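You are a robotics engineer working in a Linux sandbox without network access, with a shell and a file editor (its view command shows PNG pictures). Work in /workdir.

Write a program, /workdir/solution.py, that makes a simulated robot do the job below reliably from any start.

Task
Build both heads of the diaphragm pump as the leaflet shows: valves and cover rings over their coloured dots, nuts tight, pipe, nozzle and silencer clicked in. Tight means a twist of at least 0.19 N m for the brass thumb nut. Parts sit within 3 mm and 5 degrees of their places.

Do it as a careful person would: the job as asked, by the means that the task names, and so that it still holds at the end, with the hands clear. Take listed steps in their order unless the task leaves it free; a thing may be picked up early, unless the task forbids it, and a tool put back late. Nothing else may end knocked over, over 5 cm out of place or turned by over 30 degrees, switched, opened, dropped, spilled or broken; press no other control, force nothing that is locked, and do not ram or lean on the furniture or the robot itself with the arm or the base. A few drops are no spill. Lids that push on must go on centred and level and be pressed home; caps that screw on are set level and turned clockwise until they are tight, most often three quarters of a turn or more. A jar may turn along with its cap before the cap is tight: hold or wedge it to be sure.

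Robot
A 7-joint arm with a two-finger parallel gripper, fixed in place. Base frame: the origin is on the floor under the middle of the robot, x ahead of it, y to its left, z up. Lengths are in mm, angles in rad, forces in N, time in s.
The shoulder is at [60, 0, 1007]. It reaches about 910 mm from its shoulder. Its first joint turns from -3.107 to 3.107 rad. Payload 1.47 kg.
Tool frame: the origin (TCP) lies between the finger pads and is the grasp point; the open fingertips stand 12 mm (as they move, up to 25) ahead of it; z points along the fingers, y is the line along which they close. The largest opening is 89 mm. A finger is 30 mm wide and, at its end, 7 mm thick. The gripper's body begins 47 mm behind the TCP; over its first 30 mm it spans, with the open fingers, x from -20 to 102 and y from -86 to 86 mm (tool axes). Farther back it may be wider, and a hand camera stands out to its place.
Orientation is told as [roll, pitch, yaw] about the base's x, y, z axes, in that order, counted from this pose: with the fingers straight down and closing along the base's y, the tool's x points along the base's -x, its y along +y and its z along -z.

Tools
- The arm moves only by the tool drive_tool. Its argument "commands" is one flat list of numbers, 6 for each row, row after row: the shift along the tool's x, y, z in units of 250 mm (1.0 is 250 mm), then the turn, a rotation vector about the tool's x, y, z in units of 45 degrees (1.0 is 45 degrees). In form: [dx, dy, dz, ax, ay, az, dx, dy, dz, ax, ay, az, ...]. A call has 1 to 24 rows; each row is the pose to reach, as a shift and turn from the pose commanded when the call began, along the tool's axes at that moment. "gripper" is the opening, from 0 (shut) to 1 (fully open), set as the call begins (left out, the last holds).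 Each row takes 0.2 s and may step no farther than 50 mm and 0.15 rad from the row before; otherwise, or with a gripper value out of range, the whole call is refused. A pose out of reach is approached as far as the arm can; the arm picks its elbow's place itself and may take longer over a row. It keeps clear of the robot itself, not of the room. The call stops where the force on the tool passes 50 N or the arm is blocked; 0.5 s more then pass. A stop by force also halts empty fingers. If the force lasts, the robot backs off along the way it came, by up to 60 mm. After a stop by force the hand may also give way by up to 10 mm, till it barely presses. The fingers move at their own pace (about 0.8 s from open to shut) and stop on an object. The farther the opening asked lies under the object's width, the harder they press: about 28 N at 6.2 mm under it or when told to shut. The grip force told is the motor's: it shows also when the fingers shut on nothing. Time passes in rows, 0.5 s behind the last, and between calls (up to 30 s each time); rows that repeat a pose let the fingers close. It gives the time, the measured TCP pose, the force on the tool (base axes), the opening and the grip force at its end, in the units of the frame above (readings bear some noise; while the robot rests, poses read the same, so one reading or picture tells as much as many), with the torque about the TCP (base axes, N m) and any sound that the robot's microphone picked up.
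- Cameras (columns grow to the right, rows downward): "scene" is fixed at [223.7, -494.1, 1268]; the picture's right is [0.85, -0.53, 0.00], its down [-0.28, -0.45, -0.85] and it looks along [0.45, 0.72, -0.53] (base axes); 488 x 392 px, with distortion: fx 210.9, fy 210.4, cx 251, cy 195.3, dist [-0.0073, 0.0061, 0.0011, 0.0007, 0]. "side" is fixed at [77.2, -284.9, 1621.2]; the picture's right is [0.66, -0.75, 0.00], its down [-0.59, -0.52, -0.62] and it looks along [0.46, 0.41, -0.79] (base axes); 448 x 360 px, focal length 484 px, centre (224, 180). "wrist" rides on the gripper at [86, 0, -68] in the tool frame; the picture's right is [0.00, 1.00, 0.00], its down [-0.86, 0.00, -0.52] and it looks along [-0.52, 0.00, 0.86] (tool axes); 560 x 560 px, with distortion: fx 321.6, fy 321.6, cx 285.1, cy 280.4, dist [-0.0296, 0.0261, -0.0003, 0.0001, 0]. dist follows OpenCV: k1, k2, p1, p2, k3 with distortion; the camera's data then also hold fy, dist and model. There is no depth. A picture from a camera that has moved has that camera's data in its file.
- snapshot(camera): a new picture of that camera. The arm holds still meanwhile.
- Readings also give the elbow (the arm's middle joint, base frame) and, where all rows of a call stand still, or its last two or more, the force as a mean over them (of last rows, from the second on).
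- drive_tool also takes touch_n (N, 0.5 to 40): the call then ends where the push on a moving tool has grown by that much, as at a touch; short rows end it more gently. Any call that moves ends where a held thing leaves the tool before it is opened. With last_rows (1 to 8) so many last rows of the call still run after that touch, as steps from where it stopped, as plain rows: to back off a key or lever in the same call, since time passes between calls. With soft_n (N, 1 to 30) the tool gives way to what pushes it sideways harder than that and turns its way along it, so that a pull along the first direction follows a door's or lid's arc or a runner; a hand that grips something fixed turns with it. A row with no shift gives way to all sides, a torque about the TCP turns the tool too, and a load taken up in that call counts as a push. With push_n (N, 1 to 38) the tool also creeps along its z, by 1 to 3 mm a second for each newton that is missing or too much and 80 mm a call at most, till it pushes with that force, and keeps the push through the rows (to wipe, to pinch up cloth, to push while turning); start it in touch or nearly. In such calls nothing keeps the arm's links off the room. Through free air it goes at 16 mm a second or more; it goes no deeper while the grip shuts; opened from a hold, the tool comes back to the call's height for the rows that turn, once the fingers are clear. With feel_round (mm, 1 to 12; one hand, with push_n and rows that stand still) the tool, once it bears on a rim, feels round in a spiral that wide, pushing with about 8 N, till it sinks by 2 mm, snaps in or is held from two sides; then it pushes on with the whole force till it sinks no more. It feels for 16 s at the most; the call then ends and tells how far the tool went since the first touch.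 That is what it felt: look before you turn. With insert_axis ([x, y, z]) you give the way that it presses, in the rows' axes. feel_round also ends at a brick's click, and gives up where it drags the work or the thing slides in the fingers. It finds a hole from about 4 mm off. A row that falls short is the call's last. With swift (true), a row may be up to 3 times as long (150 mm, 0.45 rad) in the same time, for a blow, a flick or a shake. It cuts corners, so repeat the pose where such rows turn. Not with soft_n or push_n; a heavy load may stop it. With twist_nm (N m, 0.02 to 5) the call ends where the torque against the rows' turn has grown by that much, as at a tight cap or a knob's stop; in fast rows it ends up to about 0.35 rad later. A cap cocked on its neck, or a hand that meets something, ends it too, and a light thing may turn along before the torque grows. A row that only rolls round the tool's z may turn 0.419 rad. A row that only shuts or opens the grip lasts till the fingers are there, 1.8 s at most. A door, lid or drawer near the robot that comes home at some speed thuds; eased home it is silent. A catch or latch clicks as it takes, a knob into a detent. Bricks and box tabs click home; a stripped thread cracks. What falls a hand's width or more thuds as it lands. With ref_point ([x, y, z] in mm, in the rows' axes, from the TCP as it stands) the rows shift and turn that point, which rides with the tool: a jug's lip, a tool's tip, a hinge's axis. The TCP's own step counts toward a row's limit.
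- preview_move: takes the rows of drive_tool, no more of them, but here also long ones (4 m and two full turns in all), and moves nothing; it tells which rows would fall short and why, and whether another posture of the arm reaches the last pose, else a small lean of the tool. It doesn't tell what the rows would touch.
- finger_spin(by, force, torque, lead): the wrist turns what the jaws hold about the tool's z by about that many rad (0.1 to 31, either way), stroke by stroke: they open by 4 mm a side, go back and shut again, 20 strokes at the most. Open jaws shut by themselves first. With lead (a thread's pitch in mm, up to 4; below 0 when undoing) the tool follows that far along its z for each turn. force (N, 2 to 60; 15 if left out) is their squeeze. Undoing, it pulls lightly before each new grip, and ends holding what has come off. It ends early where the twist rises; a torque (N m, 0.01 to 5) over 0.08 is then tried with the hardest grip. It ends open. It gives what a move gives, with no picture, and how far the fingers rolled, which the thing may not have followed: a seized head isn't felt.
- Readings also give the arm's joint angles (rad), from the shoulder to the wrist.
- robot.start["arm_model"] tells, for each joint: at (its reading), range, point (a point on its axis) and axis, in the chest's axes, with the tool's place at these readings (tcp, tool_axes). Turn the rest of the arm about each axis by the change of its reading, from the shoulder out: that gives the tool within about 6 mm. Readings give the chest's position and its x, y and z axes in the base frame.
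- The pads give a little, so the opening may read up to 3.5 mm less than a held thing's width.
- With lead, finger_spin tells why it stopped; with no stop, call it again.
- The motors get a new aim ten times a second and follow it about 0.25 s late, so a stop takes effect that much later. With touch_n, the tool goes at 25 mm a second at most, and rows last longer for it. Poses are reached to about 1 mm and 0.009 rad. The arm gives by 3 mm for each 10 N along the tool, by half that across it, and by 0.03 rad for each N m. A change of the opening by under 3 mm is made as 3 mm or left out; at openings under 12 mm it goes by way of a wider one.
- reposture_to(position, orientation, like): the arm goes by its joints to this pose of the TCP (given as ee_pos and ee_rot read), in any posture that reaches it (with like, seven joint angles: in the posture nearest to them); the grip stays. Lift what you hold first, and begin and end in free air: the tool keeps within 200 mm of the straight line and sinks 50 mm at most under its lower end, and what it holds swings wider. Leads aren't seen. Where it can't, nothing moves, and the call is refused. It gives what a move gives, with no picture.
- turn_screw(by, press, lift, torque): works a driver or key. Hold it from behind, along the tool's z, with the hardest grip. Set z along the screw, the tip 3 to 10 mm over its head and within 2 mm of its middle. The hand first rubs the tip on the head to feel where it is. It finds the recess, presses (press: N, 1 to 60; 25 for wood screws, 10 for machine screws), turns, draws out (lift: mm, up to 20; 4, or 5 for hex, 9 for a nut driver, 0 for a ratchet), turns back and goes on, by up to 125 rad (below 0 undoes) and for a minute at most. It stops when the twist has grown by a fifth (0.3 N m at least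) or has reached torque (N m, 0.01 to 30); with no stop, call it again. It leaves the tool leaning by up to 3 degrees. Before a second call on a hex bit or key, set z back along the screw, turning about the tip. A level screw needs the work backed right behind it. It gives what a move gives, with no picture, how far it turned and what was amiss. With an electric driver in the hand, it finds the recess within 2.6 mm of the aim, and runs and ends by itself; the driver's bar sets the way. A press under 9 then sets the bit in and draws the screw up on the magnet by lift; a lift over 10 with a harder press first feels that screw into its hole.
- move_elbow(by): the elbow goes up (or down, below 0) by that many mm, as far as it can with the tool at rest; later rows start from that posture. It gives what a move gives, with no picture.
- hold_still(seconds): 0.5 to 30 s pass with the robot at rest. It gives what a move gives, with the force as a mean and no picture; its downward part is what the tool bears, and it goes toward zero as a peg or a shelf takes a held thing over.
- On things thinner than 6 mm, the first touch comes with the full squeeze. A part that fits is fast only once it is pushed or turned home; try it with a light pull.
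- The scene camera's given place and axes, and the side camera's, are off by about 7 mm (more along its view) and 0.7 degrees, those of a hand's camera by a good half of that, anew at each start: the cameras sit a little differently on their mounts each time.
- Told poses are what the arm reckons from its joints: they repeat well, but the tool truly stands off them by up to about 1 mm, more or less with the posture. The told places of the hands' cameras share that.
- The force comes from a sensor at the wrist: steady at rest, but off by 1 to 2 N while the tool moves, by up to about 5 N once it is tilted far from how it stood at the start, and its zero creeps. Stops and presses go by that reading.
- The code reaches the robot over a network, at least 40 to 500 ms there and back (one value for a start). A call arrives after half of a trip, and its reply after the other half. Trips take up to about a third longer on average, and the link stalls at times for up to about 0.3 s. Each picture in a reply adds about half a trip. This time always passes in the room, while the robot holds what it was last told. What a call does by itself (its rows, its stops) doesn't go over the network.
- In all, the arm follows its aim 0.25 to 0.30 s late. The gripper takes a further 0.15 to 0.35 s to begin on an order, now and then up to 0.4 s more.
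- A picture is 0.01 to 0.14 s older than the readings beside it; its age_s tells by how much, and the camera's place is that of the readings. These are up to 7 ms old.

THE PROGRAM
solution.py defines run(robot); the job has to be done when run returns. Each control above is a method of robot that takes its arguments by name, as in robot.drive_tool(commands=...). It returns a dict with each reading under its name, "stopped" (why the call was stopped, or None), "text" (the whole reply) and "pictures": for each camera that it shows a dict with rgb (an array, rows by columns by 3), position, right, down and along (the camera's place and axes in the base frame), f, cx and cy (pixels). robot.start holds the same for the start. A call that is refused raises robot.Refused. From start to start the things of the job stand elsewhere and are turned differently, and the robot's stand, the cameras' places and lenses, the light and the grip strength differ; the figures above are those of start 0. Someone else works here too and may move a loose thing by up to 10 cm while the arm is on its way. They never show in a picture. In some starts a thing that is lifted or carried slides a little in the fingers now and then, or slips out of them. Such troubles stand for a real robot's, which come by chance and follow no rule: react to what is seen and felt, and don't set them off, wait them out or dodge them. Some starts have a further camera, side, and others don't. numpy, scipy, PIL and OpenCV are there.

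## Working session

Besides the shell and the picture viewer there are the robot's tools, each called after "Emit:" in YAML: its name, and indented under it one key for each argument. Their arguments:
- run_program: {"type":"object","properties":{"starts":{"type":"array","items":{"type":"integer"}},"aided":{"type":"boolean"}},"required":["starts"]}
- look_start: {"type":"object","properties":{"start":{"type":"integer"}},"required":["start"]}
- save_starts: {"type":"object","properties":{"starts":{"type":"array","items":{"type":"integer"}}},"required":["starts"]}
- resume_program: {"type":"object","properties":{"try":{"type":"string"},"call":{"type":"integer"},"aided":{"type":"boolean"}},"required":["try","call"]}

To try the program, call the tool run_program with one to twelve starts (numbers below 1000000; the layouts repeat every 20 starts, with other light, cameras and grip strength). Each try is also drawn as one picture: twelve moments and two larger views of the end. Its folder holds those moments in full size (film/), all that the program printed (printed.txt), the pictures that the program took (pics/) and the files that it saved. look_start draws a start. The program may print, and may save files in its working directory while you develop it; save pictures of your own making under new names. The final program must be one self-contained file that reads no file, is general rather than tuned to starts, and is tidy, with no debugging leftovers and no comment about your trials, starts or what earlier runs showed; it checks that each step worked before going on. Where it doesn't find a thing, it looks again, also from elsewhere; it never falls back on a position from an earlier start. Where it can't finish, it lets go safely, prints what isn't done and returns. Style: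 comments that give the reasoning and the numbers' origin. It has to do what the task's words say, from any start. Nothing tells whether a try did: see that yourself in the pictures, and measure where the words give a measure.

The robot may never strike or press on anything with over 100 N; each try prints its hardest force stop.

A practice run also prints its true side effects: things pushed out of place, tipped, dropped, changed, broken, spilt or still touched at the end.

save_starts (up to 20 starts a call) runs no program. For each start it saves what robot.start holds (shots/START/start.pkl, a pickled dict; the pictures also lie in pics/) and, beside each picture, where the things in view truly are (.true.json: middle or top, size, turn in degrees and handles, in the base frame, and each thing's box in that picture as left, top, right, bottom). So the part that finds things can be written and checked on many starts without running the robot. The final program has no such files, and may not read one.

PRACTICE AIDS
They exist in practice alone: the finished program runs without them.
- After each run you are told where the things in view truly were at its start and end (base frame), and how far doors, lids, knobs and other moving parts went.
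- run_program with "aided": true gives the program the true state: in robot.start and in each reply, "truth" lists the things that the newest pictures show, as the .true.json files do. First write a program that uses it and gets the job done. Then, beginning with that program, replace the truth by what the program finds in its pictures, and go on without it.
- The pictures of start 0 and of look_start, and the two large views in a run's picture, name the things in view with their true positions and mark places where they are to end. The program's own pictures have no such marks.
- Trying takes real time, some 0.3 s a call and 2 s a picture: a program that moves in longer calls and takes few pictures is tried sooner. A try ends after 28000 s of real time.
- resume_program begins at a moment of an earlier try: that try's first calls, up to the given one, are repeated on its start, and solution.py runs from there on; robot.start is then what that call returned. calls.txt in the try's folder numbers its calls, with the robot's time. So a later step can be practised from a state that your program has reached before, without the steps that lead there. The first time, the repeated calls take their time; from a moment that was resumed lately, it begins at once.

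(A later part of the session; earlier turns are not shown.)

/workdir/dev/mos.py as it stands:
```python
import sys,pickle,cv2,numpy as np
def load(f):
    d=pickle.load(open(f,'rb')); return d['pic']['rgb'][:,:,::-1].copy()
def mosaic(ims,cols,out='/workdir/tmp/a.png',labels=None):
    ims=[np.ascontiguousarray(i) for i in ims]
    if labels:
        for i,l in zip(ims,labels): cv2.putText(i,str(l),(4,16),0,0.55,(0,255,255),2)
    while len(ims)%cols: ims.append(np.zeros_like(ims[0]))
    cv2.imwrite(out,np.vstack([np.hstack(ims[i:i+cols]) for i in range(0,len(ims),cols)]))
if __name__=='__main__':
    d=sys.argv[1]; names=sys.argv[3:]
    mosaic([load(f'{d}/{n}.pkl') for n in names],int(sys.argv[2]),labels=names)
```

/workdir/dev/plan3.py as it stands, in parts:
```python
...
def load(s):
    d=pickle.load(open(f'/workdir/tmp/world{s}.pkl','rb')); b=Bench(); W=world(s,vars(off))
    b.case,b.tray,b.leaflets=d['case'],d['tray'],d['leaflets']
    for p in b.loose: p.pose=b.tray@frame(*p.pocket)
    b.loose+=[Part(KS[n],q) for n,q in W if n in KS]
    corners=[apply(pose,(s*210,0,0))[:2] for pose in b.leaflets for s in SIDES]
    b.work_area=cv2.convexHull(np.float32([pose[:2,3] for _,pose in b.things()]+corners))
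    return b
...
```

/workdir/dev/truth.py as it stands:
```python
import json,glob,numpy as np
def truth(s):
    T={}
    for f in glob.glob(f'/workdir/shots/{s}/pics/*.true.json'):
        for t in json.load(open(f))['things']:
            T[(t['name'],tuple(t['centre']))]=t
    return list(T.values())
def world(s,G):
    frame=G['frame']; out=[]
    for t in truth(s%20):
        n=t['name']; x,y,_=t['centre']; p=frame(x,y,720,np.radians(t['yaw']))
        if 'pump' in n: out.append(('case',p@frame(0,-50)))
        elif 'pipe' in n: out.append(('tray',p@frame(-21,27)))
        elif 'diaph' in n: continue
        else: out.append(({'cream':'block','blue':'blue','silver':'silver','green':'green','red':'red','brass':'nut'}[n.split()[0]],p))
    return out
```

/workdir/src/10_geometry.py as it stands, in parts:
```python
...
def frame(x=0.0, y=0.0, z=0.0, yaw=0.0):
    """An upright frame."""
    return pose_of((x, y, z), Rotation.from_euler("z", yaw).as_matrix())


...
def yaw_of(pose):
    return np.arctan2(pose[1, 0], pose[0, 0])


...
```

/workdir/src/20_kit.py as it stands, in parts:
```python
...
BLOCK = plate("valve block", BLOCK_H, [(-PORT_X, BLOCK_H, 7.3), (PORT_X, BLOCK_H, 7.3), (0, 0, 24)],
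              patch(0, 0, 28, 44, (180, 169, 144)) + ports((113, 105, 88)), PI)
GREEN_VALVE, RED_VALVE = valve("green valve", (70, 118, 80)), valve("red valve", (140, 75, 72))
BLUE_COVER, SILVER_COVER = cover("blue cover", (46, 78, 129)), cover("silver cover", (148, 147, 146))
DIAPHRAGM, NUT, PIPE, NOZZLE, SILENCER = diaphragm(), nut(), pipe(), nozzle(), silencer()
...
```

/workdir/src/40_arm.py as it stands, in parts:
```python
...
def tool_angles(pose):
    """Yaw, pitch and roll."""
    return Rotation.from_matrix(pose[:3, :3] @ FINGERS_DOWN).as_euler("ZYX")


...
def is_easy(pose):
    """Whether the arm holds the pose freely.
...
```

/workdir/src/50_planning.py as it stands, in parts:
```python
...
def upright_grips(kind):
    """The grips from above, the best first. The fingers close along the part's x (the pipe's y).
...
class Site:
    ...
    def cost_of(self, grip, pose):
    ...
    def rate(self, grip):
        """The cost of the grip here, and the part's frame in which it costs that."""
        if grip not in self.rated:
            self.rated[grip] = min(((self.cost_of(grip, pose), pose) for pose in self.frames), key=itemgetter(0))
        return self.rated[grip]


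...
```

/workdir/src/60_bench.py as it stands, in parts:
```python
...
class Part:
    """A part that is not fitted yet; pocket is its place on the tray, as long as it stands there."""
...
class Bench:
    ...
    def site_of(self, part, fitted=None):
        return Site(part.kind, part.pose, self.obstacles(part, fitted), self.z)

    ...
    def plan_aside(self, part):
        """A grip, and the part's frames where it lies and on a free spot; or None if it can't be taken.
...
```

```bash
cd /workdir && cat dev/v.py dev/stat.py; python3 dev/sum.py '027_*' | grep -E "^==|pipe|nozzle|silencer" | cut -c1-200
```

```text
import sys; sys.path.insert(0,'/workdir/dev')
from off import *
# usage: v.py out cols size run:call:x,y,w ...
ims=[];recs={}
cols,size=int(sys.argv[1]),int(sys.argv[2])
for a in sys.argv[3:]:
    p=a.split(':'); r=p[0]
    if r not in recs: recs[r]=loadrun(r)
    rec=recs[r]; i=int(p[1])
    while rec[i][0]!='snapshot': i-=1
    im=picof(rec,i)['rgb'][:,:,::-1]
    if len(p)>2: x,y,w=map(int,p[2].split(',')); im=im[y:y+w,x:x+w]
    im=cv2.resize(im,(size,size),interpolation=cv2.INTER_CUBIC); cv2.putText(im,f'{r[-3:]}:{i}',(3,14),0,0.5,(0,255,255),1); ims.append(im)
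while len(ims)%cols: ims.append(ims[0]*0)
cv2.imwrite('/workdir/tmp/a.png',np.vstack([np.hstack(ims[i:i+cols]) for i in range(0,len(ims),cols)]))
import re,glob,sys,collections,numpy as np
H=collections.defaultdict(list); S=collections.defaultdict(list)
for d in sorted(sum((glob.glob('/workdir/runs/'+a) for a in sys.argv[1:]),[])):
    last=None; s=d.split('start')[1]
    for l in list(open(d+'/log.txt'))+['[0] PART end']:
        m=re.match(r'\[(\d+)\]\s+(.*)',l.rstrip())
        if not m: continue
        t=m[2]; v=[float(x) for x in re.findall(r'-?\d+\.?\d*(?:e-?\d+)?',t)]
        if t.startswith('SEATED'): k=t[7:t.index('[')].split()[-1]; last=(k,v[2]); S['seated '+k].append((v[3],s))
        elif t.startswith(('PART','ASIDE')) and last: H[last[0]].append((last[1],s)); last=None
        elif t.startswith('seen'): S['seen '+t[5:t.index('[')].split()[-1]].append((v[6],s))
        elif t.startswith('pump'): S['pump'].append((v[6],s))
        elif t.startswith('in hand'): S['in hand'].append((v[6],s))
f=lambda a:' '.join(f'{x:.2f}({s})' for x,s in a)
for k,a in H.items(): a.sort(); print('height',k,len(a),f(a[:3]),'..',f(a[-3:]))
for k,a in sorted(S.items()): a.sort(); print('share',k,len(a),f(a[:5]))
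== 027_start180
[838] pipe  s0.7 z+0.7 h(0.0,0.2,0.0°,0.7) e(0.9,-0.1,8.5) l1.4 p(-0.2,16N) =3.0/0.7 pSNAP(-2.0,22N) =1.2/0.7
[910] nozzle  s0.9 z+0.2 h(-0.0,-0.0,-0.0°,0.7) e(0.1,-0.2,9.8) l9.3 FELT(-1.0,-0.6,4.5) pSNAP(-5.6,19N) =1.4/0.8
[968] silencer  s0.8 z-0.3 h(-0.0,0.2,-0.0°,0.7) e(0.2,-0.3,9.8) l9.3 FELT(-0.6,-0.6,-0.5) pSNAP(-1.4,13N) =-1.6/0.7
== 027_start181
[1686] pipe  s0.7 z+1.3 h(0.0,-0.2,0.0°,0.7) e(0.0,-0.4,8.7) l2.3 p(-0.4,17N) =2.3/0.9 pSNAP(-2.0,31N) =1.2/0.8
[1764] nozzle  s0.9 z+0.3 h(-0.0,2.7,-0.0°,0.7) e(-0.4,-0.1,9.7) l9.0 pSNAP(-11.5,22N) =-0.5/0.9
[1834] silencer  s0.9 z+0.2 h(-0.0,0.0,0.0°,0.7) e(0.2,-0.2,11.2) FELT(-0.5,0.1,1.5) pSNAP(-1.1,13N) =-0.3/0.9
== 027_start182
[653] pipe  s0.7 z-0.1 h(0.0,0.1,0.0°,0.7) e(0.4,0.0,12.5) FELT(-0.2,0.6,1.0) p(-0.3,17N) =3.0/0.7 pSNAP(-1.7,28N) =2.1/0.7
[734] nozzle  s0.9 z-0.2 h(-0.0,-0.0,-0.0°,0.8) e(0.2,-0.1,10.4) l9.9 FELT(-1.5,1.9,5.6) pSNAP(-5.1,21N) =-1.2/0.7
[792] silencer  s0.8 z-0.4 h(-0.0,-0.1,-0.0°,0.7) e(0.1,0.2,10.4) FELT(-0.6,0.6,0.6) p(-0.3,16N) =0.8/0.7 pSNAP(-1.4,22N) =-0.3/0.8
== 027_start188
[764] pipe  s0.7 z+0.1 h(1.3,1.4,2.7°,0.7) e(0.1,-0.1,8.8) l1.6 p(-2.2,16N) =2.9/0.7 pSNAP(-1.9,29N) =1.5/0.8
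[840] nozzle  s1.0 z+0.0 h(-0.0,-0.1,-0.1°,0.8) e(0.2,-0.1,11.1) FELT(-1.1,-0.2,5.1) pSNAP(-5.7,11N) =0.3/0.9
[897] silencer  s0.9 z+0.1 h(-0.0,-0.1,-0.0°,0.6) e(-0.0,-0.1,10.8) FELT(-0.9,-0.1,0.9) p(-0.4,17N) =0.3/0.7 pSNAP(-1.2,22N) =-0.8/0.9
== 027_start189
[655] pipe  s0.7 z+1.2 h(-0.0,0.4,0.0°,0.8) e(-0.4,0.1,8.5) l2.4 p(-0.2,16N) =3.4/0.8 pSNAP(-1.9,27N) =2.2/0.8
[728] nozzle  s1.0 z-0.3 h(-0.0,-0.1,-0.0°,0.7) e(-0.2,-0.1,10.8) FELT(-0.8,-1.0,5.5) pSNAP(-5.8,16N) =-0.2/0.9
[791] silencer  s0.9 z-0.3 h(-0.0,0.1,-0.0°,0.7) e(0.0,-0.4,8.2) l0.9 p(-0.2,17N) =1.1/0.7 pSNAP(-1.4,27N) =0.0/0.8
== 027_start192
[1153] pipe  s0.6 z+1.1 h(0.0,0.1,0.0°,0.7) e(0.5,-0.1,8.3) l1.0 p(-0.2,17N) =2.6/0.7 pSNAP(-1.7,18N) =1.7/0.7
[1226] nozzle  s0.9 z+0.4 h(-0.0,-0.4,-0.0°,0.7) e(0.3,-0.5,10.2) FELT(2.1,-0.2,4.2) pSNAP(-6.3,20N) =-0.3/0.8
[1288] silencer  s0.9 z-0.3 h(-0.0,-0.1,-0.0°,0.6) e(0.1,-0.1,8.2) l1.1 p(-0.2,16N) =1.1/0.6 pSNAP(-1.3,20N) =0.1/0.7
== 027_start193
[1100] pipe  s0.7 z+1.1 h(0.1,-0.4,0.0°,0.8) e(-0.1,-0.3,11.4) FELT(0.0,0.1,1.6) p(-0.3,17N) =3.5/0.8 pSNAP(-1.8,26N) =1.5/0.8
[1169] nozzle  s0.9 z+0.2 h(-0.0,0.0,-0.0°,0.8) e(0.6,-0.0,10.8) l10.9 FELT(2.4,0.7,9.2) p(-4.4,15N) pSNAP(-5.4,29N) =-1.9/0.8
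[1248] silencer  s0.9 z+0.2 h(-0.0,-0.0,-0.0°,0.8) e(0.1,0.2,10.3) l9.9 FELT(-0.4,-0.7,0.6) pSNAP(-1.3,14N) =-1.1/0.9
== 027_start194
[1166] pipe  s0.8 z+1.2 h(0.0,-0.1,0.0°,0.8) e(-0.2,0.2,8.6) l1.4 p(-0.3,16N) =2.7/0.8 pSNAP(-1.8,20N) =0.6/0.9
[1239] nozzle  s0.9 z+0.2 h(-0.0,0.0,-0.0°,0.8) e(-0.4,0.1,10.2) FELT(1.7,1.3,4.7) pSNAP(-6.7,22N) =-0.9/0.9
[1302] silencer  s0.9 z+0.3 h(0.0,0.1,0.0°,0.7) e(-0.3,-0.4,8.5) l0.8 p(-0.2,17N) =0.5/0.9 pSNAP(-1.5,23N) =-1.0/0.9
== 027_start196
[771] pipe  s0.7 z+0.1 h(1.6,2.6,3.3°,0.7) e(0.0,0.6,8.4) l3.0 p(-2.8,16N) =2.5/0.6 pSNAP(-2.7,24N) =2.3/0.8
[850] nozzle  s0.9 z+0.2 h(0.0,0.4,0.0°,0.7) e(0.2,0.1,10.8) l10.7 FELT(-1.4,1.4,4.8) pSNAP(-6.6,20N) =0.1/1.0
[915] silencer  s0.8 z-0.0 h(-0.0,0.2,0.0°,0.8) e(0.1,0.3,11.2) FELT(-0.6,0.7,1.2) p(-0.3,16N) =0.6/0.9 pSNAP(-1.7,24N) =-0.6/0.9
== 027_start197
[654] pipe  s0.7 z+1.1 h(0.0,0.1,0.0°,0.7) e(-0.0,0.2,8.5) l2.0 p(-0.2,17N) =3.4/0.8 pSNAP(-1.9,27N) =2.0/0.7
[734] nozzle  s0.9 z+0.1 h(-0.0,-0.1,-0.1°,0.8) e(0.3,0.2,10.3) l10.3 FELT(-0.1,0.7,8.5) pSNAP(-8.8,24N) =-0.3/0.8
[801] silencer  s0.9 z-0.1 h(-0.0,-0.1,-0.0°,0.6) e(0.1,-0.1,8.2) l1.0 p(-0.2,17N) =0.8/0.8 pSNAP(-1.2,18N) =-0.1/0.7
== 027_start198
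[847] pipe  s0.6 z+0.7 h(0.0,0.1,0.0°,0.6) e(0.1,0.2,11.4) l9.7 FELT(-0.3,-0.0,0.5) p(-0.1,17N) =3.0/0.7 pSNAP(-1.8,24N) =2.0/0.7
[932] nozzle  s0.9 z+0.3 h(-0.0,-0.5,-0.0°,0.6) e(-0.0,-0.1,11.8) FELT(0.8,0.9,5.7) pSNAP(-5.9,19N) =1.2/0.7
[992] silencer  s0.8 z-0.4 h(-0.0,-0.1,-0.0°,0.5) e(-0.2,0.1,8.5) l1.2 p(-0.1,17N) =1.0/0.7 pSNAP(-1.1,19N) =-0.4/0.7
== 027_start199
[675] pipe  s0.7 z+1.3 h(0.0,-0.3,0.0°,0.7) e(-0.1,-0.3,8.1) l2.8 p(-0.2,17N) =3.4/0.8 pSNAP(-2.1,27N) =2.0/0.9
[758] nozzle  s0.9 z+0.2 h(0.0,1.6,0.0°,0.7) e(0.1,0.7,9.8) l9.3 FELT(-0.8,2.0,3.7) pSNAP(-6.9,21N) =-0.1/0.8
[825] silencer  s0.9 z+0.5 h(-0.0,-0.1,-0.0°,0.7) e(-0.2,-0.3,9.1) l1.8 p(-0.2,16N) =1.2/0.9 pSNAP(-1.4,26N) =0.0/0.9
```

```bash
cd /workdir && grep -nE "^\[(9[3-9][0-9]|10[0-5][0-9])\]" runs/027_start192/log.txt | grep -v offset | cut -c1-210 | head -90
```

```text
1059:[930]    swing [537.71 299.09 790.78] [-0.1   0.27  0.  ] 24.4 [-0.01  0.    0.01  0.   -0.   -0.    0.  ] 2014.6 
1060:[931]    drive 3 {} [537.41 298.49 820.38] [-0.4  -0.33 -0.4 ] [-0.2 -0.3 -0.4] 24.4 [0.01 1.83 0.05] 
1061:[932]    swing [551.61 257.49 820.68] [-0.12  1.17 -0.1 ] 24.4 [ 0.02  0.   -0.02  0.    0.02 -0.01 -0.01] 2018.1 
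1062:[933]    drive 2 {} [552.01 256.19 835.68] [ 0.28 -0.13 -0.1 ] [-0.7 -0.4 -0.7] 24.4 [-0.02  1.86  0.06] 
1063:[934]    swing [579.51 171.49 835.18] [-0.07  0.17 -0.6 ] 24.4 [-0.    0.    0.01 -0.    0.    0.   -0.  ] 2020.6 
1064:[935]    drive 3 {} [579.41 171.29 865.88] [-0.17 -0.03  0.1 ] [-0.2 -0.4 -0.5] 24.4 [0.01 1.87 0.08] 
1065:[936]    swing [584.11 156.99 865.28] [-0.11 -0.16 -0.5 ] 24.4 [ 0.01  0.   -0.01 -0.    0.01  0.   -0.  ] 2023.2 
1066:[937]    drive 2 {} [583.91 157.49 880.58] [-0.31  0.34 -0.2 ] [-0.4 -0.4 -0.5] 24.4 [-0.01  1.85  0.09] 
1067:[938]    swing [589.01 142.39 880.48] [ 0.15 -0.59 -0.3 ] 24.4 [ 0.02  0.   -0.02 -0.    0.01  0.   -0.  ] 2025.5 
1068:[939]    drive 2 {} [588.61 142.99 896.08] [-0.25  0.01  0.3 ] [-0.3 -0.2 -0.8] 24.4 [-0.02  1.83  0.09] 
1069:[940]    swing [597.91 115.49 895.58] [-0.23  0.84 -0.2 ] 24.4 [ 0.04  0.   -0.04  0.    0.02  0.   -0.01] 2027.8 
1070:[941]    drive 2 {} [598.21 114.49 910.78] [ 0.07 -0.16  0.  ] [-0.4 -0.3 -0.7] 24.4 [-0.04  1.8   0.09] 
1071:[942]    swing [607.21  86.39 910.18] [-0.21  0.08 -0.6 ] 24.4 [ 0.01  0.   -0.01 -0.    0.01  0.   -0.  ] 2030.3 
1072:[943]    drive 2 {'touch_n': 6.0} [607.51  86.29 899.98] [ 0.09 -0.02 -0.27] [-0.4 -0.5 -0.3] 24.4 [-0.01  1.79  0.1 ] 
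1074:[945]   tipped? [-0.    0.02 -3.09 -0.   -0.48 -0.  ] 0.735 0.717
1075:[945] in hand [ 0.    0.02 -0.07] [-0.   -0.02 -0.  ] 0.717 106
1076:[945] pump [-0.13  1.06  0.5  -0.    0.    0.07] 0.632 1049
1077:[945] guide [-0.23  0.29 -0.   -0.   -0.   -0.  ] 0.813 98
1078:[946]    drive 6 {'touch_n': 4.5} [605.51  86.99 883.48] [-0.43  0.75 -0.2 ] [-0.5 -0.5 -0.7] 24.4 [-0.01  1.82  0.11] 
1079:[947]    drive 11 {'touch_n': 4.5} [605.61  86.59 876.98] [-0.33  0.35  0.3 ] [-1.4 -1.5 -0.3] 24.4 [-0.01  1.83  0.11] stopped in row 11: TOUCH
1080:[947] entered [-0.33  0.35  6.1 ] [-0.9 -1.   0.4]
1081:[948]    drive 1 {'gripper': 0.34831460674157305} [605.61  86.79 879.08] [0.  0.2 2.1] [-0.6 -0.2 -0.2] 30.4 [-0.01  1.83  0.11] 
1082:[949]    drive 5 {} [605.51  86.29 918.48] [-0.1  -0.3   1.56] [-0.3 -0.4 -0.3] 30.4 [-0.01  1.78  0.11] 
1084:[951] pump [-0.02  0.17  0.56 -0.    0.    0.04] 0.661 1099
1085:[951] guide [-0.18  0.44  0.   -0.   -0.   -0.08] 0.738 97
1086:[951] SEATED thumb nut [0.   0.02] 5.612 0.93 134
1087:[952]    drive 12 {'touch_n': 4.5} [605.71  86.29 878.18] [0.57 0.14 1.4 ] [-0.4 -0.5 -0.2] 30.4 [-0.01  1.83  0.11] 
1088:[953] spin [604.81  86.29 875.58] [-0.33  0.14 -1.2 ] [0.03, -0.07, -0.02] fingers rolled: 18.5 | strokes: 7
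1089:[954] spin [605.81  86.39 873.48] [ 0.67  0.24 -3.3 ] [0.1, -0.04, -0.03] fingers rolled: 16.057 | strokes: 6
1090:[955] spin [605.81  86.69 872.98] [ 0.67  0.54 -3.8 ] [0.03, -0.03, -0.03] fingers rolled: 3.7 | strokes: 4 | stopped: the twist at the wrist rose to the torque asked for
1091:[956]    drive 6 {} [605.31  86.39 916.88] [-0.5  -0.3  -0.04] [-0.3 -0.2  0. ] 37.6 [ 0.06  1.77 -0.08] 
1092:[957]    swing [605.41  86.59 916.88] [-0.2  -0.   -0.04] 37.6 [-0.02 -0.    0.03  0.   -0.01 -0.    0.02] 2217.2 
1094:[959] pump [ 0.14 -0.08  0.67 -0.    0.   -0.01] 0.653 1093
1095:[959] guide [-0.16 -0.3   0.    0.   -0.   -0.32] 0.731 97
1096:[959] SEATED thumb nut [-0.11  0.12] 0.634 0.91 119
1097:[959] PUSH thumb nut [763.72 291.63 748.22] [772.95 295.45 748.22] [-97.5    0.    18.91]
1098:[960]    drive 1 {'gripper': 0.0} [605.51  86.59 916.88] [-0.1  -0.   -0.04] [-0.3 -0.5  0. ] 0.0 [0.03 1.78 0.12] 
1099:[961]    swing [658.71 154.79 910.88] [ 0.4  -0.15 -0.02] 0.0 [ 0.    0.01  0.   -0.01 -0.    0.01  0.  ] 2241.5 
1100:[962]    swing [711.11 223.59 903.58] [ 0.1   0.31 -1.3 ] 0.0 [-0.01  0.    0.01 -0.   -0.    0.    0.  ] 2243.1 
1101:[963]    swing [763.81 291.49 898.58] [ 0.09 -0.14 -0.28] 0.0 [-0.01  0.    0.02 -0.   -0.02  0.    0.01] 2244.6 
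1102:[964]    drive 8 {'touch_n': 6.0} [763.91 291.59 776.88] [ 0.19 -0.04 -0.1 ] [-0.3 -0.4 -0.1] 0.0 [ 0.01  0.98 -0.85] 
1103:[965]    drive 9 {'touch_n': 4.5} [763.41 291.49 747.68] [-0.31 -0.14 -0.54] [-0.1 -0.3  0.2] 0.0 [ 0.    0.97 -0.84] 
1104:[966]    drive 5 {'touch_n': 8} [772.61 295.59 747.48] [-0.34  0.14 -0.2 ] [-0.5 -0.3 -0.2] 0.0 [ 0.01  0.85 -0.86] 
1105:[967]    drive 4 {} [770.21 293.99 757.38] [ 0.03 -0.32 -0.3 ] [-0.4 -0.1  0. ] 0.0 [ 0.01  0.89 -0.86] 
1106:[968]    drive 7 {} [768.71 293.79 898.68] [-0.14  0.04 -0.15] [-0.3 -0.3  0. ] 0.0 [ 0.03  0.81 -0.91] 
1107:[969]    drive 1 {'gripper': 1.0} [768.81 293.59 898.88] [-0.04 -0.16  0.05] [-0.5 -0.4  0.3] 88.8 [ 0.03  0.81 -0.91] 
1108:[970]    swing [735.71 279.69 899.48] [ 0.22 -0.24 -0.74] 88.8 [-0.01 -0.    0.02  0.01 -0.01 -0.01  0.01] 2262.5 
1109:[971]    swing [702.21 265.39 901.38] [ 0.08 -0.71 -0.22] 88.8 [-0.03 -0.    0.06  0.01 -0.05 -0.01  0.02] 2263.8 
1110:[972]    swing [699.51 272.19 901.38] [ 0.05 -0.17 -0.22] 88.8 [ 0.   -0.   -0.    0.    0.01 -0.   -0.  ] 2265.6 
1111:[973]    swing [696.41 278.09 901.28] [-0.39 -0.52 -0.32] 88.8 [-0.   -0.    0.01  0.   -0.01 -0.   -0.  ] 2267.3 
1112:[974]    swing [727.11 291.89 901.58] [-0.13 -0.04 -0.02] 88.8 [ 0.   -0.    0.    0.01 -0.   -0.01  0.  ] 2268.6 
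1113:[975]    drive 6 {'touch_n': 6.0} [737.61 296.89 809.98] [-0.47  0.22 -0.29] [-0.5 -0.3 -0.1] 88.8 [ 0.01  0.82 -2.16] 
1115:[978]    drive 5 {} [729.91 293.09 888.98] [0.33 0.14 0.6 ] [-0.1 -0.5 -0.2] 88.8 [ 0.02  0.82 -2.17] 
1116:[979]    drive 1 {'gripper': 1.0} [729.71 293.09 888.08] [ 0.13  0.14 -0.3 ] [-0.2 -0.3 -0.3] 88.8 [ 0.02  0.82 -2.17] 
1117:[980]    swing [699.81 280.19 887.78] [ 0.38  0.43 -0.6 ] 88.8 [ 0.   -0.   -0.01  0.    0.01 -0.01 -0.  ] 2279.7 
1118:[981]    swing [682.41 271.29 887.98] [ 0.14 -0.39 -0.4 ] 88.8 [ 0.01 -0.   -0.02  0.    0.02 -0.01 -0.  ] 2281.6 
1119:[982]    swing [665.51 263.89 887.68] [ 0.41  0.29 -0.7 ] 88.8 [-0.    0.    0.01 -0.   -0.01  0.    0.01] 2283.7 
1120:[983]    swing [665.81 263.59 887.78] [ 0.71 -0.01 -0.6 ] 88.8 [ 0.02  0.01 -0.04 -0.01  0.03  0.   -0.01] 2285.2 
1121:[984]    drive 5 {'touch_n': 6.0} [676.31 268.39 809.68] [ 0.32  0.05 -0.59] [-0.4 -0.2  0. ] 88.8 [-0.03  0.8  -0.71] 
1123:[987]    drive 5 {} [664.91 263.49 888.68] [-0.17 -0.1   0.16] [-0.1 -0.5 -0.1] 88.8 [-0.03  0.81 -0.72] 
1124:[988]    drive 1 {'gripper': 1.0} [664.91 263.49 888.18] [-0.17 -0.1  -0.34] [-0.2 -0.2 -0.1] 88.8 [-0.03  0.81 -0.72] 
1125:[989]    swing [664.81 264.09 887.98] [-0.26  0.5  -0.57] 88.8 [-0.02  0.    0.03 -0.   -0.02  0.    0.01] 2295.7 
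1126:[990]    swing [670.21 251.29 888.28] [ 0.17 -0.24 -0.27] 88.8 [-0.    0.    0.01  0.   -0.   -0.    0.  ] 2297.7 
1127:[991]    swing [674.61 239.39 887.88] [-0.4  -0.09 -0.67] 88.8 [ 0.   -0.   -0.    0.01  0.   -0.01  0.  ] 2299.6 
1128:[992]    swing [675.01 239.59 888.38] [-0.    0.11 -0.17] 88.8 [-0.02 -0.    0.05  0.01 -0.04 -0.01  0.01] 2301.1 
1129:[993]    drive 5 {'touch_n': 6.0} [685.51 243.89 809.58] [-0.6   0.09 -0.69] [-0.2 -0.4 -0.1] 88.8 [0.05 0.83 0.71] 
1131:[996]    drive 5 {} [674.71 239.59 888.98] [-0.34  0.1   0.63] [ 0.  -0.3  0. ] 88.8 [0.05 0.83 0.73] 
1132:[997]    drive 1 {'gripper': 1.0} [674.71 239.79 888.68] [-0.34  0.3   0.33] [-0.2 -0.4  0.1] 88.8 [0.05 0.83 0.73] 
1133:[998]    swing [679.61 257.59 889.18] [-0.21  0.42 -0.16] 88.8 [ 0.01  0.   -0.01 -0.    0.01  0.   -0.  ] 2311.7 
1134:[999]    swing [684.71 274.89 889.98] [ 0.12  0.05 -0.36] 88.8 [ 0.01  0.01 -0.02 -0.01  0.01  0.   -0.  ] 2313.2 
1135:[1000]    swing [689.31 292.09 890.68] [-0.05 -0.43 -0.65] 88.8 [ 0.01 -0.01 -0.03  0.02  0.03 -0.02 -0.01] 2314.6 
1136:[1001]    drive 6 {'touch_n': 6.0} [696.31 296.19 805.28] [-0.68  0.13 -0.27] [ 0.  -0.1  0. ] 88.8 [-0.05  0.84  1.85] 
1138:[1004]    drive 5 {} [689.51 292.59 891.08] [ 0.16  0.08 -0.36] [-0.1 -0.5  0.3] 88.8 [-0.05  0.83  1.79] 
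1139:[1005]    drive 1 {'gripper': 1.0} [689.51 292.49 890.68] [ 0.16 -0.02 -0.76] [-0.5 -0.5  0. ] 88.8 [-0.05  0.83  1.79] 
1140:[1006]    swing [689.11 292.69 891.08] [-0.24  0.18 -0.37] 88.8 [-0.02  0.    0.05 -0.   -0.04  0.01  0.02] 2325.2 
1141:[1007]    swing [689.41 292.49 890.68] [ 0.07 -0.02 -0.78] 88.8 [-0.  0.  0. -0.  0.  0.  0.] 2326.7 
1142:[1008]    swing [714.41 240.89 891.48] [ 0.19 -0.43  0.02] 88.8 [ 0.  0.  0.  0.  0. -0.  0.] 2328.6 
1143:[1009]    swing [744.71 252.69 891.58] [0.16 0.18 0.12] 88.8 [ 0.01 -0.   -0.01  0.    0.01 -0.01 -0.01] 2330.0 
1144:[1010]    drive 5 {'touch_n': 6.0} [752.51 255.59 828.48] [-0.08  0.11 -0.18] [-0.5 -0.4  0.2] 88.8 [-0.01  0.82  2.15] 
1146:[1012]    located thumb nut [(array([802.42, 306.27, 727.31]), 1, 0.78, 451), (array([802.53, 306.47, 729.12]), 165, 0.46, 520)]
1147:[1012] EXAMINED thumb nut [811.09 309.69 720.5 ] [802.42 306.27 727.95] 0.0 0.783 451 5 True
1148:[1012]    aside plan 0 10.786 2.836 24.6 [array([154.,  46.,  -0.]), array([-135.,   46.,    0.])]
1149:[1012] ASIDE thumb nut [802.42 306.27] [ 540. -160.] [0. 0.]
1150:[1013]    drive 4 {} [744.81 252.39 889.08] [-0.26 -0.31  0.64] [-0.3 -0.2  0.4] 88.8 [-0.02  0.83  2.16] 
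1151:[1014]    drive 1 {'gripper': 0.4157303370786517} [744.71 252.49 888.28] [-0.36 -0.21 -0.16] [-0.5 -0.1  0.2] 37.6 [-0.02  0.83  2.16] 
1152:[1015]    swing [712.21 240.99 900.28] [-0.21  0.33  0.02] 37.6 [ 0.   -0.   -0.01  0.    0.01 -0.   -0.01] 2355.8 
1153:[1016]    swing [701.81 264.59 899.28] [-0.54 -0.46 -0.98] 37.6 [-0.   -0.    0.01  0.01 -0.01 -0.01  0.  ] 2357.6 
1154:[1017]    swing [692.51 289.79 899.98] [ 0.23  0.34 -0.28] 37.6 [-0.01  0.    0.03 -0.   -0.02 -0.    0.01] 2359.5 
1155:[1018]    swing [717.11 301.19 900.18] [-0.07  0.34 -0.65] 37.6 [ 0.01 -0.   -0.01  0.01  0.01 -0.01 -0.  ] 2360.9 
1156:[1019]    swing [742.31 312.19 901.48] [ 0.23 -0.05  0.08] 37.6 [ 0.    0.   -0.    0.    0.01 -0.   -0.  ] 2362.3 
```

```bash
cd /workdir && python3 - <<'E'
import cv2,glob,numpy as np
ims=[]
for d in sorted(glob.glob('runs/027_*')):
    f=sorted(glob.glob(d+'/film/*.png'))
    print(d,f[-1],cv2.imread(f[-1]).shape, cv2.imread(d+'/film.png').shape)
E
ls runs/027_start192 | head -30
```

```text
runs/027_start180 runs/027_start180/film/11_2220s.png (400, 640, 3) (1000, 1280, 3)
runs/027_start181 runs/027_start181/film/11_4143s.png (400, 640, 3) (1000, 1280, 3)
runs/027_start182 runs/027_start182/film/11_2015s.png (400, 640, 3) (1000, 1280, 3)
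runs/027_start188 runs/027_start188/film/11_2343s.png (400, 640, 3) (1000, 1280, 3)
runs/027_start189 runs/027_start189/film/11_1997s.png (400, 640, 3) (1000, 1280, 3)
runs/027_start192 runs/027_start192/film/11_3069s.png (400, 640, 3) (1000, 1280, 3)
runs/027_start193 runs/027_start193/film/11_2960s.png (400, 640, 3) (1000, 1280, 3)
runs/027_start194 runs/027_start194/film/11_3164s.png (400, 640, 3) (1000, 1280, 3)
runs/027_start196 runs/027_start196/film/11_2112s.png (400, 640, 3) (1000, 1280, 3)
runs/027_start197 runs/027_start197/film/11_1898s.png (400, 640, 3) (1000, 1280, 3)
runs/027_start198 runs/027_start198/film/11_2401s.png (400, 640, 3) (1000, 1280, 3)
runs/027_start199 runs/027_start199/film/11_1929s.png (400, 640, 3) (1000, 1280, 3)
calls.txt
film
film.png
log.txt
o0255_unseen.jpg
o0258_trouble.jpg
o0326_examined0.jpg
o0326_examined1.jpg
o0460_trouble.jpg
o0531_examined0.jpg
o0531_examined1.jpg
o0594_examined0.jpg
o0594_examined1.jpg
o0672_examined0.jpg
o0672_examined1.jpg
o1012_examined0.jpg
o1012_examined1.jpg
o1105_examined0.jpg
o1105_examined1.jpg
pics
printed.txt
rec.pkl
solution.py
```

```bash
cd /workdir && grep -nE "map|leaflet|calibrated|check thumb" runs/027_start192/log.txt | cut -c1-420; cat dev/off.py dev/plan3.py dev/plan4.py dev/stuck2.py
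```

```text
43:[54] calibrated [ 2.79 -0.02  2.62] [628.5  24.8 720.5] 77.729 0.864
44:[54]    leaflet [(array([767.,  66.]), 1.49), (array([770.,  92.]), 1.27), (array([765.,  37.]), 1.25), (array([772., 109.]), 1.3), (array([763.,  12.]), 1.23), (array([762.,   6.]), 1.14), (array([765.,  37.]), 1.2), (array([760., -18.]), 1.14), (array([767.,  66.]), 1.44), (array([758., -42.]), 1.13), (array([755., -61.]), 1.04), (array([758., -42.]), 1.04), (array([753., -82.]), 1.03), (array([761.,  -4.]), 1.0
64:[54] map [('blue c', [624.0, -216.0]), ('silver', [545.0, -131.0]), ('valve ', [446.0, -243.0]), ('valve ', [401.0, -137.0]), ('thumb ', [802.0, 306.0]), ('thumb ', [399.0, 304.0]), ('thumb ', [497.0, 426.0]), ('thumb ', [451.0, 211.0]), ('green ', [705.0, 408.0]), ('green ', [541.0, 428.0]), ('red va', [415.0, 254.0]), ('red va', [498.0, 228.0])] 88.1 50.349
331:[286]    leaflet [(array([767.,  67.]), 1.53), (array([770.,  94.]), 1.3), (array([767.,  59.]), 1.45), (array([772., 113.]), 1.29), (array([762.,  12.]), 1.24), (array([761.,   5.]), 1.21), (array([764.,  37.]), 1.25), (array([760., -11.]), 1.2), (array([767.,  67.]), 1.51), (array([757., -42.]), 1.21), (array([872.,  34.]), 0.71), (array([877.,  46.]), 0.71), (array([861.,  26.]), 0.68), (array([896.,  68.]), 0
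337:[286]    check thumb nut [802.19 305.73] [-0.8   0.61] 0.898 274
338:[286]    check thumb nut [398.67 303.81] [-1.29  0.07] 0.889 857
339:[286]    check thumb nut [496.57 425.61] [-1.02  0.18] 0.866 665
340:[286]    check thumb nut [451.06 211.26] [-0.81  0.12] 0.872 951
343:[286] map [('blue c', [624.0, -216.0]), ('silver', [545.0, -131.0]), ('thumb ', [802.0, 306.0]), ('thumb ', [399.0, 304.0]), ('thumb ', [497.0, 426.0]), ('thumb ', [451.0, 211.0]), ('green ', [705.0, 408.0]), ('green ', [541.0, 428.0])] 499.8 80.827
558:[489]    leaflet [(array([766.,  67.]), 1.42), (array([767.,  77.]), 1.38), (array([766.,  58.]), 1.22), (array([771., 116.]), 1.14), (array([761.,  13.]), 1.14), (array([761.,  13.]), 1.09), (array([766.,  58.]), 1.23), (array([760.,  -4.]), 1.07), (array([766.,  67.]), 1.37), (array([757., -40.]), 1.06), (array([755., -63.]), 0.87), (array([757., -40.]), 0.97), (array([753., -79.]), 0.86), (array([760.,  -4.]),
564:[489]    check thumb nut [802.19 305.73] [-1.28  0.31] 0.932 265
565:[489]    check thumb nut [398.67 303.81] [-1.26 -0.11] 0.865 453
566:[489]    check thumb nut [496.57 425.61] [-0.95  0.33] 0.877 530
567:[489]    check thumb nut [451.06 211.26] [-0.96  0.11] 0.885 504
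568:[489] map [('blue c', [624.0, -216.0]), ('silver', [545.0, -131.0]), ('thumb ', [802.0, 306.0]), ('thumb ', [399.0, 304.0]), ('thumb ', [497.0, 426.0]), ('thumb ', [451.0, 211.0])] 872.9 135.422
import glob,pickle,sys,os,cv2,numpy as np
np.set_printoptions(precision=2,suppress=True,linewidth=200)
sys.path.insert(0,'/workdir/dev')
from mos import mosaic
def log(*a): pass
def extra(r): return ''
def overlay(*a,**k): pass
for _f in sorted(glob.glob('/workdir/src/*.py')): exec(compile(open(_f).read(),_f,'exec'))
def rundir(n): return glob.glob(f'/workdir/runs/{int(n):03d}_*')[0]
def loadrec(n):
    out=[]; f=open(rundir(n)+'/rec.pkl','rb')
    while True:
        try: out.append(pickle.load(f))
        except EOFError: return out
def picof(rec,i):
    p=dict(rec[i][2]['pictures']['wrist']); p['rgb']=cv2.imdecode(p['rgb'],1); return p
def viewof(rec,i,corr=np.eye(4)):
    j=i
    while 'finger_gap' not in rec[j][2]: j-=1
    return View(picof(rec,i),rec[j][2]['finger_gap'],corr)
def draw(view,items,k=3,box=None,size=None):
    im=cv2.resize(view.rgb.astype('uint8')[:,:,::-1],None,fx=k,fy=k,interpolation=cv2.INTER_CUBIC)
    for it in items:
        for u in view.edges_of(*it)[1]: cv2.circle(im,tuple(int(a) for a in (u+.5)*k),1,(255,0,255),-1)
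    if box: x,y,w=[int(k*b) for b in box]; im=im[max(y,0):y+w,max(x,0):x+w]
    return cv2.resize(im,(size,size),interpolation=cv2.INTER_AREA) if size else im
D=np.array([1,1,1,57.3,57.3,57.3])
def loadrun(d):
    out=[]; f=open(glob.glob('/workdir/runs/'+d)[0]+'/rec.pkl','rb')
    while True:
        try: out.append(pickle.load(f))
        except EOFError: return out
def survey_views(s):
    rec=loadrun((f'0[01][09]_start{s}' if s<40 else f'015_start{s}')); return [viewof(rec,i) for i,r in enumerate(rec) if r[0]=='snapshot']
import sys,time; sys.path.insert(0,'/workdir/dev')
import off
from off import *
from truth import world
KS={'block':BLOCK,'blue':BLUE_COVER,'silver':SILVER_COVER,'green':GREEN_VALVE,'red':RED_VALVE,'nut':NUT}
def load(s):
    d=pickle.load(open(f'/workdir/tmp/world{s}.pkl','rb')); b=Bench(); W=world(s,vars(off))
    b.case,b.tray,b.leaflets=d['case'],d['tray'],d['leaflets']
    for p in b.loose: p.pose=b.tray@frame(*p.pocket)
    b.loose+=[Part(KS[n],q) for n,q in W if n in KS]
    corners=[apply(pose,(s*210,0,0))[:2] for pose in b.leaflets for s in SIDES]
    b.work_area=cv2.convexHull(np.float32([pose[:2,3] for _,pose in b.things()]+corners))
    return b
def step(b,out):
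    part,plan=None if b.fitted else b.crowded_part(),None
    if part is None: part,plan=b.choose()
    if plan:
        out.append(f'{part.kind.name[:2]}{plan.cost:.0f}'); b.take(part); b.fitted.append(plan.sites[1].seat); return part
    for p in [part]+b.neighbours(part):
        plan=b.plan_aside(p)
        if plan: break
    else:
        t0=time.time(); push=b.plan_push(part)
        if not push: out.append('STUCK '+part.kind.name); return False
        d=(push[1]-push[0])[:2,3]; out.append(f'PUSH{np.linalg.norm(d):.0f} {np.degrees(tool_angles(push[0])[1:]).round()} {time.time()-t0:.0f}s')
        b.leave(part,frame(*(d-3*unit(d)))@part.pose); return True
    g,start,end=plan; l=np.degrees(lean_of(end))
    out.append(f'<{p.kind.name[:2]} {np.degrees(lean_of(start)):.0f}>{l:.0f} p{np.degrees(tool_angles(start@g.tool)[1]):.0f}>')
    # what the part does when let go
    t={11:0,69:31}.get(round(l),90 if round(l)==101 and not p.kind.below else None)
    if t is not None: end=frame(*apply(end,p.kind.middle)[:2],b.z,np.arctan2(end[0,2],-end[1,2]))@resting(p.kind,tilted(np.radians(t)))
    b.leave(p,end); return True
if __name__=='__main__':
  for s in map(int,sys.argv[1:]):
    t0=time.time(); b=load(s); out=[]; snaps={}
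    while b.open_seats() and len(out)<30:
        snaps.setdefault(len(b.fitted),([(p.kind.name,p.pose,p.pocket) for p in b.loose],[sum(b.steps,[]).index(x) for x in b.fitted]))
        if not step(b,out): break
    print(s,' '.join(out),round(time.time()-t0),flush=True)
    pickle.dump(snaps,open(f'/workdir/tmp/states{s}.pkl','wb'))
import sys,time; sys.path.insert(0,'/workdir/dev')
from plan3 import *
K={k.name:k for k in (GREEN_VALVE,RED_VALVE,NUT,BLOCK,BLUE_COVER,SILVER_COVER,PIPE,NOZZLE,SILENCER,DIAPHRAGM)}
LIES={DIAPHRAGM:[(31,0),(180,0)],BLOCK:[(180,0),(0,90),(90,0)],BLUE_COVER:[(180,0),(0,90)],SILVER_COVER:[(180,0),(0,90)],GREEN_VALVE:[(90,0),(180,0)],RED_VALVE:[(90,0),(180,0)],NUT:[(180,0),(67,0),(90,0)],PIPE:[(100.3,0)],NOZZLE:[(90,0),(100,0)],SILENCER:[(90,0)]}
def case(s,n,seed):
    rng=np.random.default_rng(seed); b=load(s); parts,fit=pickle.load(open(f'/workdir/tmp/states{s}.pkl','rb'))[n]
    b.loose=[Part(K[k],p,q) for k,p,q in parts]; b.fitted=[sum(b.steps,[])[i] for i in fit]
    seat=b.open_seats()[0]; part=next(p for p in b.loose if p.kind is seat.kind); k=part.kind
    a,c=part.pose[:2,3],(b.case@seat.pose)[:2,3]; b.take(part); lie=LIES[k][rng.integers(len(LIES[k]))]
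    for _ in range(500):
        xy=a+(c-a)*rng.random()+rng.normal(size=2)*15
        pose=frame(*xy,b.z,rng.random()*7)@resting(k,tilted(*np.radians(lie)))
        room=clearance(apply(pose,k.shape.skin),b.things(),60)
        if room>0.5: break
    b.leave(part,pose); return b,part,lie,room
if __name__=='__main__':
  t00=time.time()
  for seed in range(int(sys.argv[1]),10000):
    if time.time()-t00>float(sys.argv[2]): break
    rng=np.random.default_rng(seed+999); s=int(rng.integers(20)); n=int(rng.integers(17))
    if not os.path.exists(f'/workdir/tmp/states{s}.pkl'): continue
    t0=time.time(); b,part,lie,room=case(s,n,seed); out=[]; r=radius_of(part.pose)
    while len(out)<6 and step(b,out) is True: pass
    print(s,n,seed,part.kind.name,lie,f'room {room:.0f} r {r:.0f}:',' '.join(out),round(time.time()-t0),flush=True)
import sys; sys.path.insert(0,'/workdir/dev')
from plan4 import *
for a in sys.argv[1:]:
    s,n,seed=map(int,a.split(',')); b,part,lie,room=case(s,n,seed); out=[]
    while len(out)<6 and step(b,out) is True: pass
    print(a,part.kind.name,lie,' '.join(out),flush=True)
```

View /workdir/runs/027_start192/film.png

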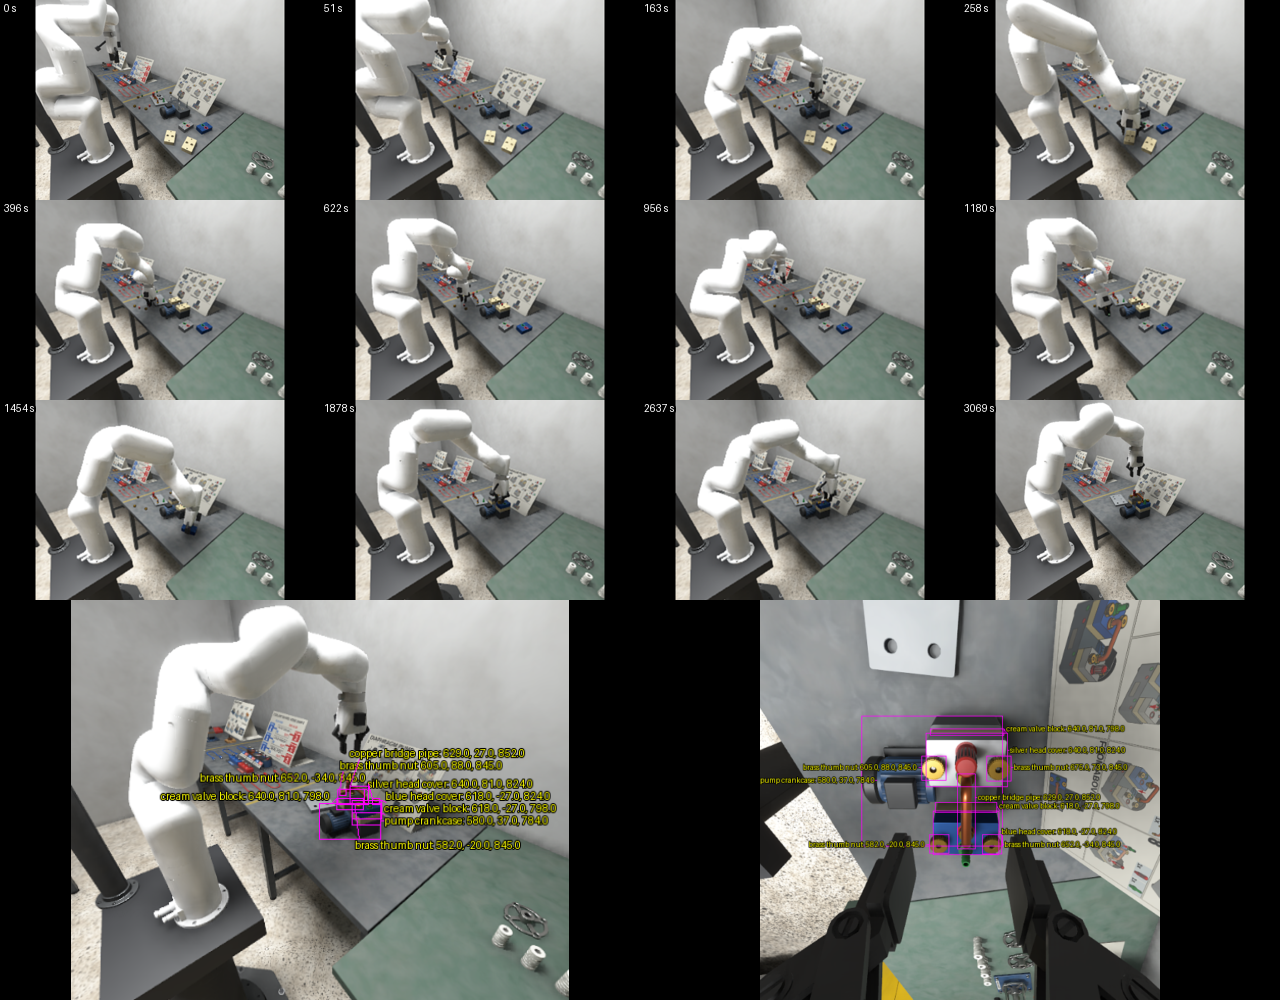

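```bash
cd /workdir && cat > dev/t17.py <<'E'
import sys,time; sys.path.insert(0,'/workdir/dev')
from plan3 import *
s=12
b=load(s); parts,fit=pickle.load(open(f'/workdir/tmp/states{s}.pkl','rb'))[13]
K={k.name:k for k in (GREEN_VALVE,RED_VALVE,NUT,BLOCK,BLUE_COVER,SILVER_COVER,PIPE,NOZZLE,SILENCER,DIAPHRAGM)}
b.loose=[Part(K[k],p,q) for k,p,q in parts]; b.fitted=[sum(b.steps,[])[i] for i in fit]
print([(p.kind.name,p.pose[:3,3].round()) for p in b.loose], b.leaflets[0][:3,3], np.degrees(yaw_of(b.leaflets[0])))
nut=[p for p in b.loose if p.kind is NUT][0]
for yaw in (0,4,8,12):
    nut.pose=frame(802.2,305.7,b.z,np.radians(yaw)); site=b.site_of(nut); t0=time.time()
    ups=[(round(g.cost+site.rate(g)[0],1),np.degrees(tool_angles(site.rate(g)[1]@g.tool)).round().tolist()) for g in upright_grips(NUT) if site.rate(g)[0]<np.inf]
    print(yaw,len(ups),ups[:4],round(time.time()-t0))
    pl=b.plan_aside(nut); print('   ',pl and (pl[0].cost,pl[0].is_upright,np.degrees(tool_angles(pl[1]@pl[0].tool)).round()),round(time.time()-t0))
# fine scan
for g in upright_grips(NUT):
    if g.opening>33 or abs(g.tool[2,3]-upright_grips(NUT)[0].tool[2,3])>100: continue
    out=''
    for y in np.arange(0,360,4):
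        pose=frame(802.2,305.7,b.z,np.radians(y)); tool=pose@g.tool
        out+= 'R' if not is_easy(tool) else ('#' if site.cost_of(g,pose)==np.inf else '.')
    print(f'{np.degrees(tool_angles(g.tool)[1]):5.0f}',out)
E
timeout 560 python3 dev/t17.py
```

```text
[('nozzle', array([624., 199., 737.])), ('silencer', array([609., 334., 737.])), ('pipe', array([584., 255., 737.])), ('thumb nut', array([802., 308., 720.]))] [767.55  68.4  720.  ] -95.55321775783119
0 0 [] 0
    (np.float64(11.146176020686353), False, array([165.,  57.,   0.])) 10
4 0 [] 0
    (np.float64(11.986176020686354), False, array([154.,  46.,   0.])) 10
8 0 [] 0
    (np.float64(12.166176020686354), False, array([158.,  52.,  -0.])) 11
12 0 [] 0
    (np.float64(10.966176020686353), False, array([162.,  52.,   0.])) 11
    0 RRRRRRRRRRRRRRRRRRRRRRRRRRRRRRRRRRRRRRRRRRRRRRRRRRRRRRRRRRRRRRRRRRRRRRRRRRRRRRRRRRRRRRRRRR
    0 RRRRRRRRRRRRRRRRRRRRRRRRRRRRRRRRRRRRRRRRRRRRRRRRRRRRRRRRRRRRRRRRRRRRRRRRRRRRRRRRRRRRRRRRRR
   -9 RRRRRRRRRRRRRRRRRRRRRRRRRRRRRRRRRRRRRRRRRRRRRRRRRRRRRRRRRRRRRRRRRRRRRRRRRRRRRRRRRRRRRRRRRR
    9 RRRRRRRRRRRRRRRRRRRRRRRRRRRRRRRRRRRRRRRRRRRRRRRRRRRRRRRRRRRRRRRRRRRRRRRRRRRRRRRRRRRRRRRRRR
   -9 RRRRRRRRRRRRRRRRRRRRRRRRRRRRRRRRRRRRRRRRRRRRRRRRRRRRRRRRRRRRRRRRRRRRRRRRRRRRRRRRRRRRRRRRRR
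    9 RRRRRRRRRRRRRRRRRRRRRRRRRRRRRRRRRRRRRRRRRRRRRRRRRRRRRRRRRRRRRRRRRRRRRRRRRRRRRRRRRRRRRRRRRR
  -17 RRRRRRRRRRRRRRRRRRRRRRRRRRRRRRRRRRRRRRRRRRRRRRRRRRRRRRRRRRRRRRRRRRRRRRRRRRRRRRRRRRRRRRRRRR
   17 RRRRRRRRRRRRRRRRRRRRRRRRRRRRRRRRRRRRRRRRRRRRRRRRRRRRRRRRRRRRRRRRRRRRRRRRRRRRRRRRRRRRRRRRRR
  -17 RRRRRRRRRRRRRRRRRRRRRRRRRRRRRRRRRRRRRRRRRRRRRRRRRRRRRRRRRRRRRRRRRRRRRRRRRRRRRRRRRRRRRRRRRR
   17 RRRRRRRRRRRRRRRRRRRRRRRRRRRRRRRRRRRRRRRRRRRRRRRRRRRRRRRRRRRRRRRRRRRRRRRRRRRRRRRRRRRRRRRRRR
  -26 RRRRRRRRRRRRRRRRRRRRRRRRRRRRRRRRRRRRRRRRRRRRRRRRRRRRRRRRRRRRRRRRRRRR####RRRR###RRRRRRRRRRR
   26 RRRRRRRRRRRRRRRRRRRRRRR###########RRRRRRRRRRRRRRRRRRRRRRRRRRRRRRRRRRRRRRRRRRRRRRRRRRRRRRRR
  -26 RRRRRRRRRRRRRRRRRRRRRRRRRRRRRRRRRRRRRRRRRRRRRRRRRRRRRRRRRRRRRRRRRRRR####RRRR####RRRRRRRRRR
   26 RRRRRRRRRRRRRRRRRRRRRRR############RRRRRRRRRRRRRRRRRRRRRRRRRRRRRRRRRRRRRRRRRRRRRRRRRRRRRRR
  -34 RRRRRRRRRRRRRRRRRRRRRRRRRRRRRRRRRRRRRRRRRRRRRRRRRRRRRRRRRRRRRRR########RRRRRR#######RRRRRR
   34 RRRRRRRRRRRRRRRRRR########RRRRRR#######RRRRRRRRRRRRRRRRRRRRRRRRRRRRRRRRRRRRRRRRRRRRRRRRRRR
  -34 RRRRRRRRRRRRRRRRRRRRRRRRRRRRRRRRRRRRRRRRRRRRRRRRRRRRRRRRRRRRRRR########RRRRRR#######RRRRRR
   34 RRRRRRRRRRRRRRRRRR########RRRRRR#######RRRRRRRRRRRRRRRRRRRRRRRRRRRRRRRRRRRRRRRRRRRRRRRRRRR
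  -43 RRRRRRRRRRRRRRRRRRRRRRRRRRRRRRRRRRRRRRRRRRRRRRRRRRRRRRRRRRRRRR######RRRRRRRRRRR#######RRRR
   43 RRRRRRRRRRRRRRRRR######RRRRRRRRRRR#######RRRRRRRRRRRRRRRRRRRRRRRRRRRRRRRRRRRRRRRRRRRRRRRRR
  -43 RRRRRRRRRRRRRRRRRRRRRRRRRRRRRRRRRRRRRRRRRRRRRRRRRRRRRRRRRRRRRR######RRRRRRRRRRR#######RRRR
   43 RRRRRRRRRRRRRRRRR######RRRRRRRRRRR#######RRRRRRRRRRRRRRRRRRRRRRRRRRRRRRRRRRRRRRRRRRRRRRRRR
```

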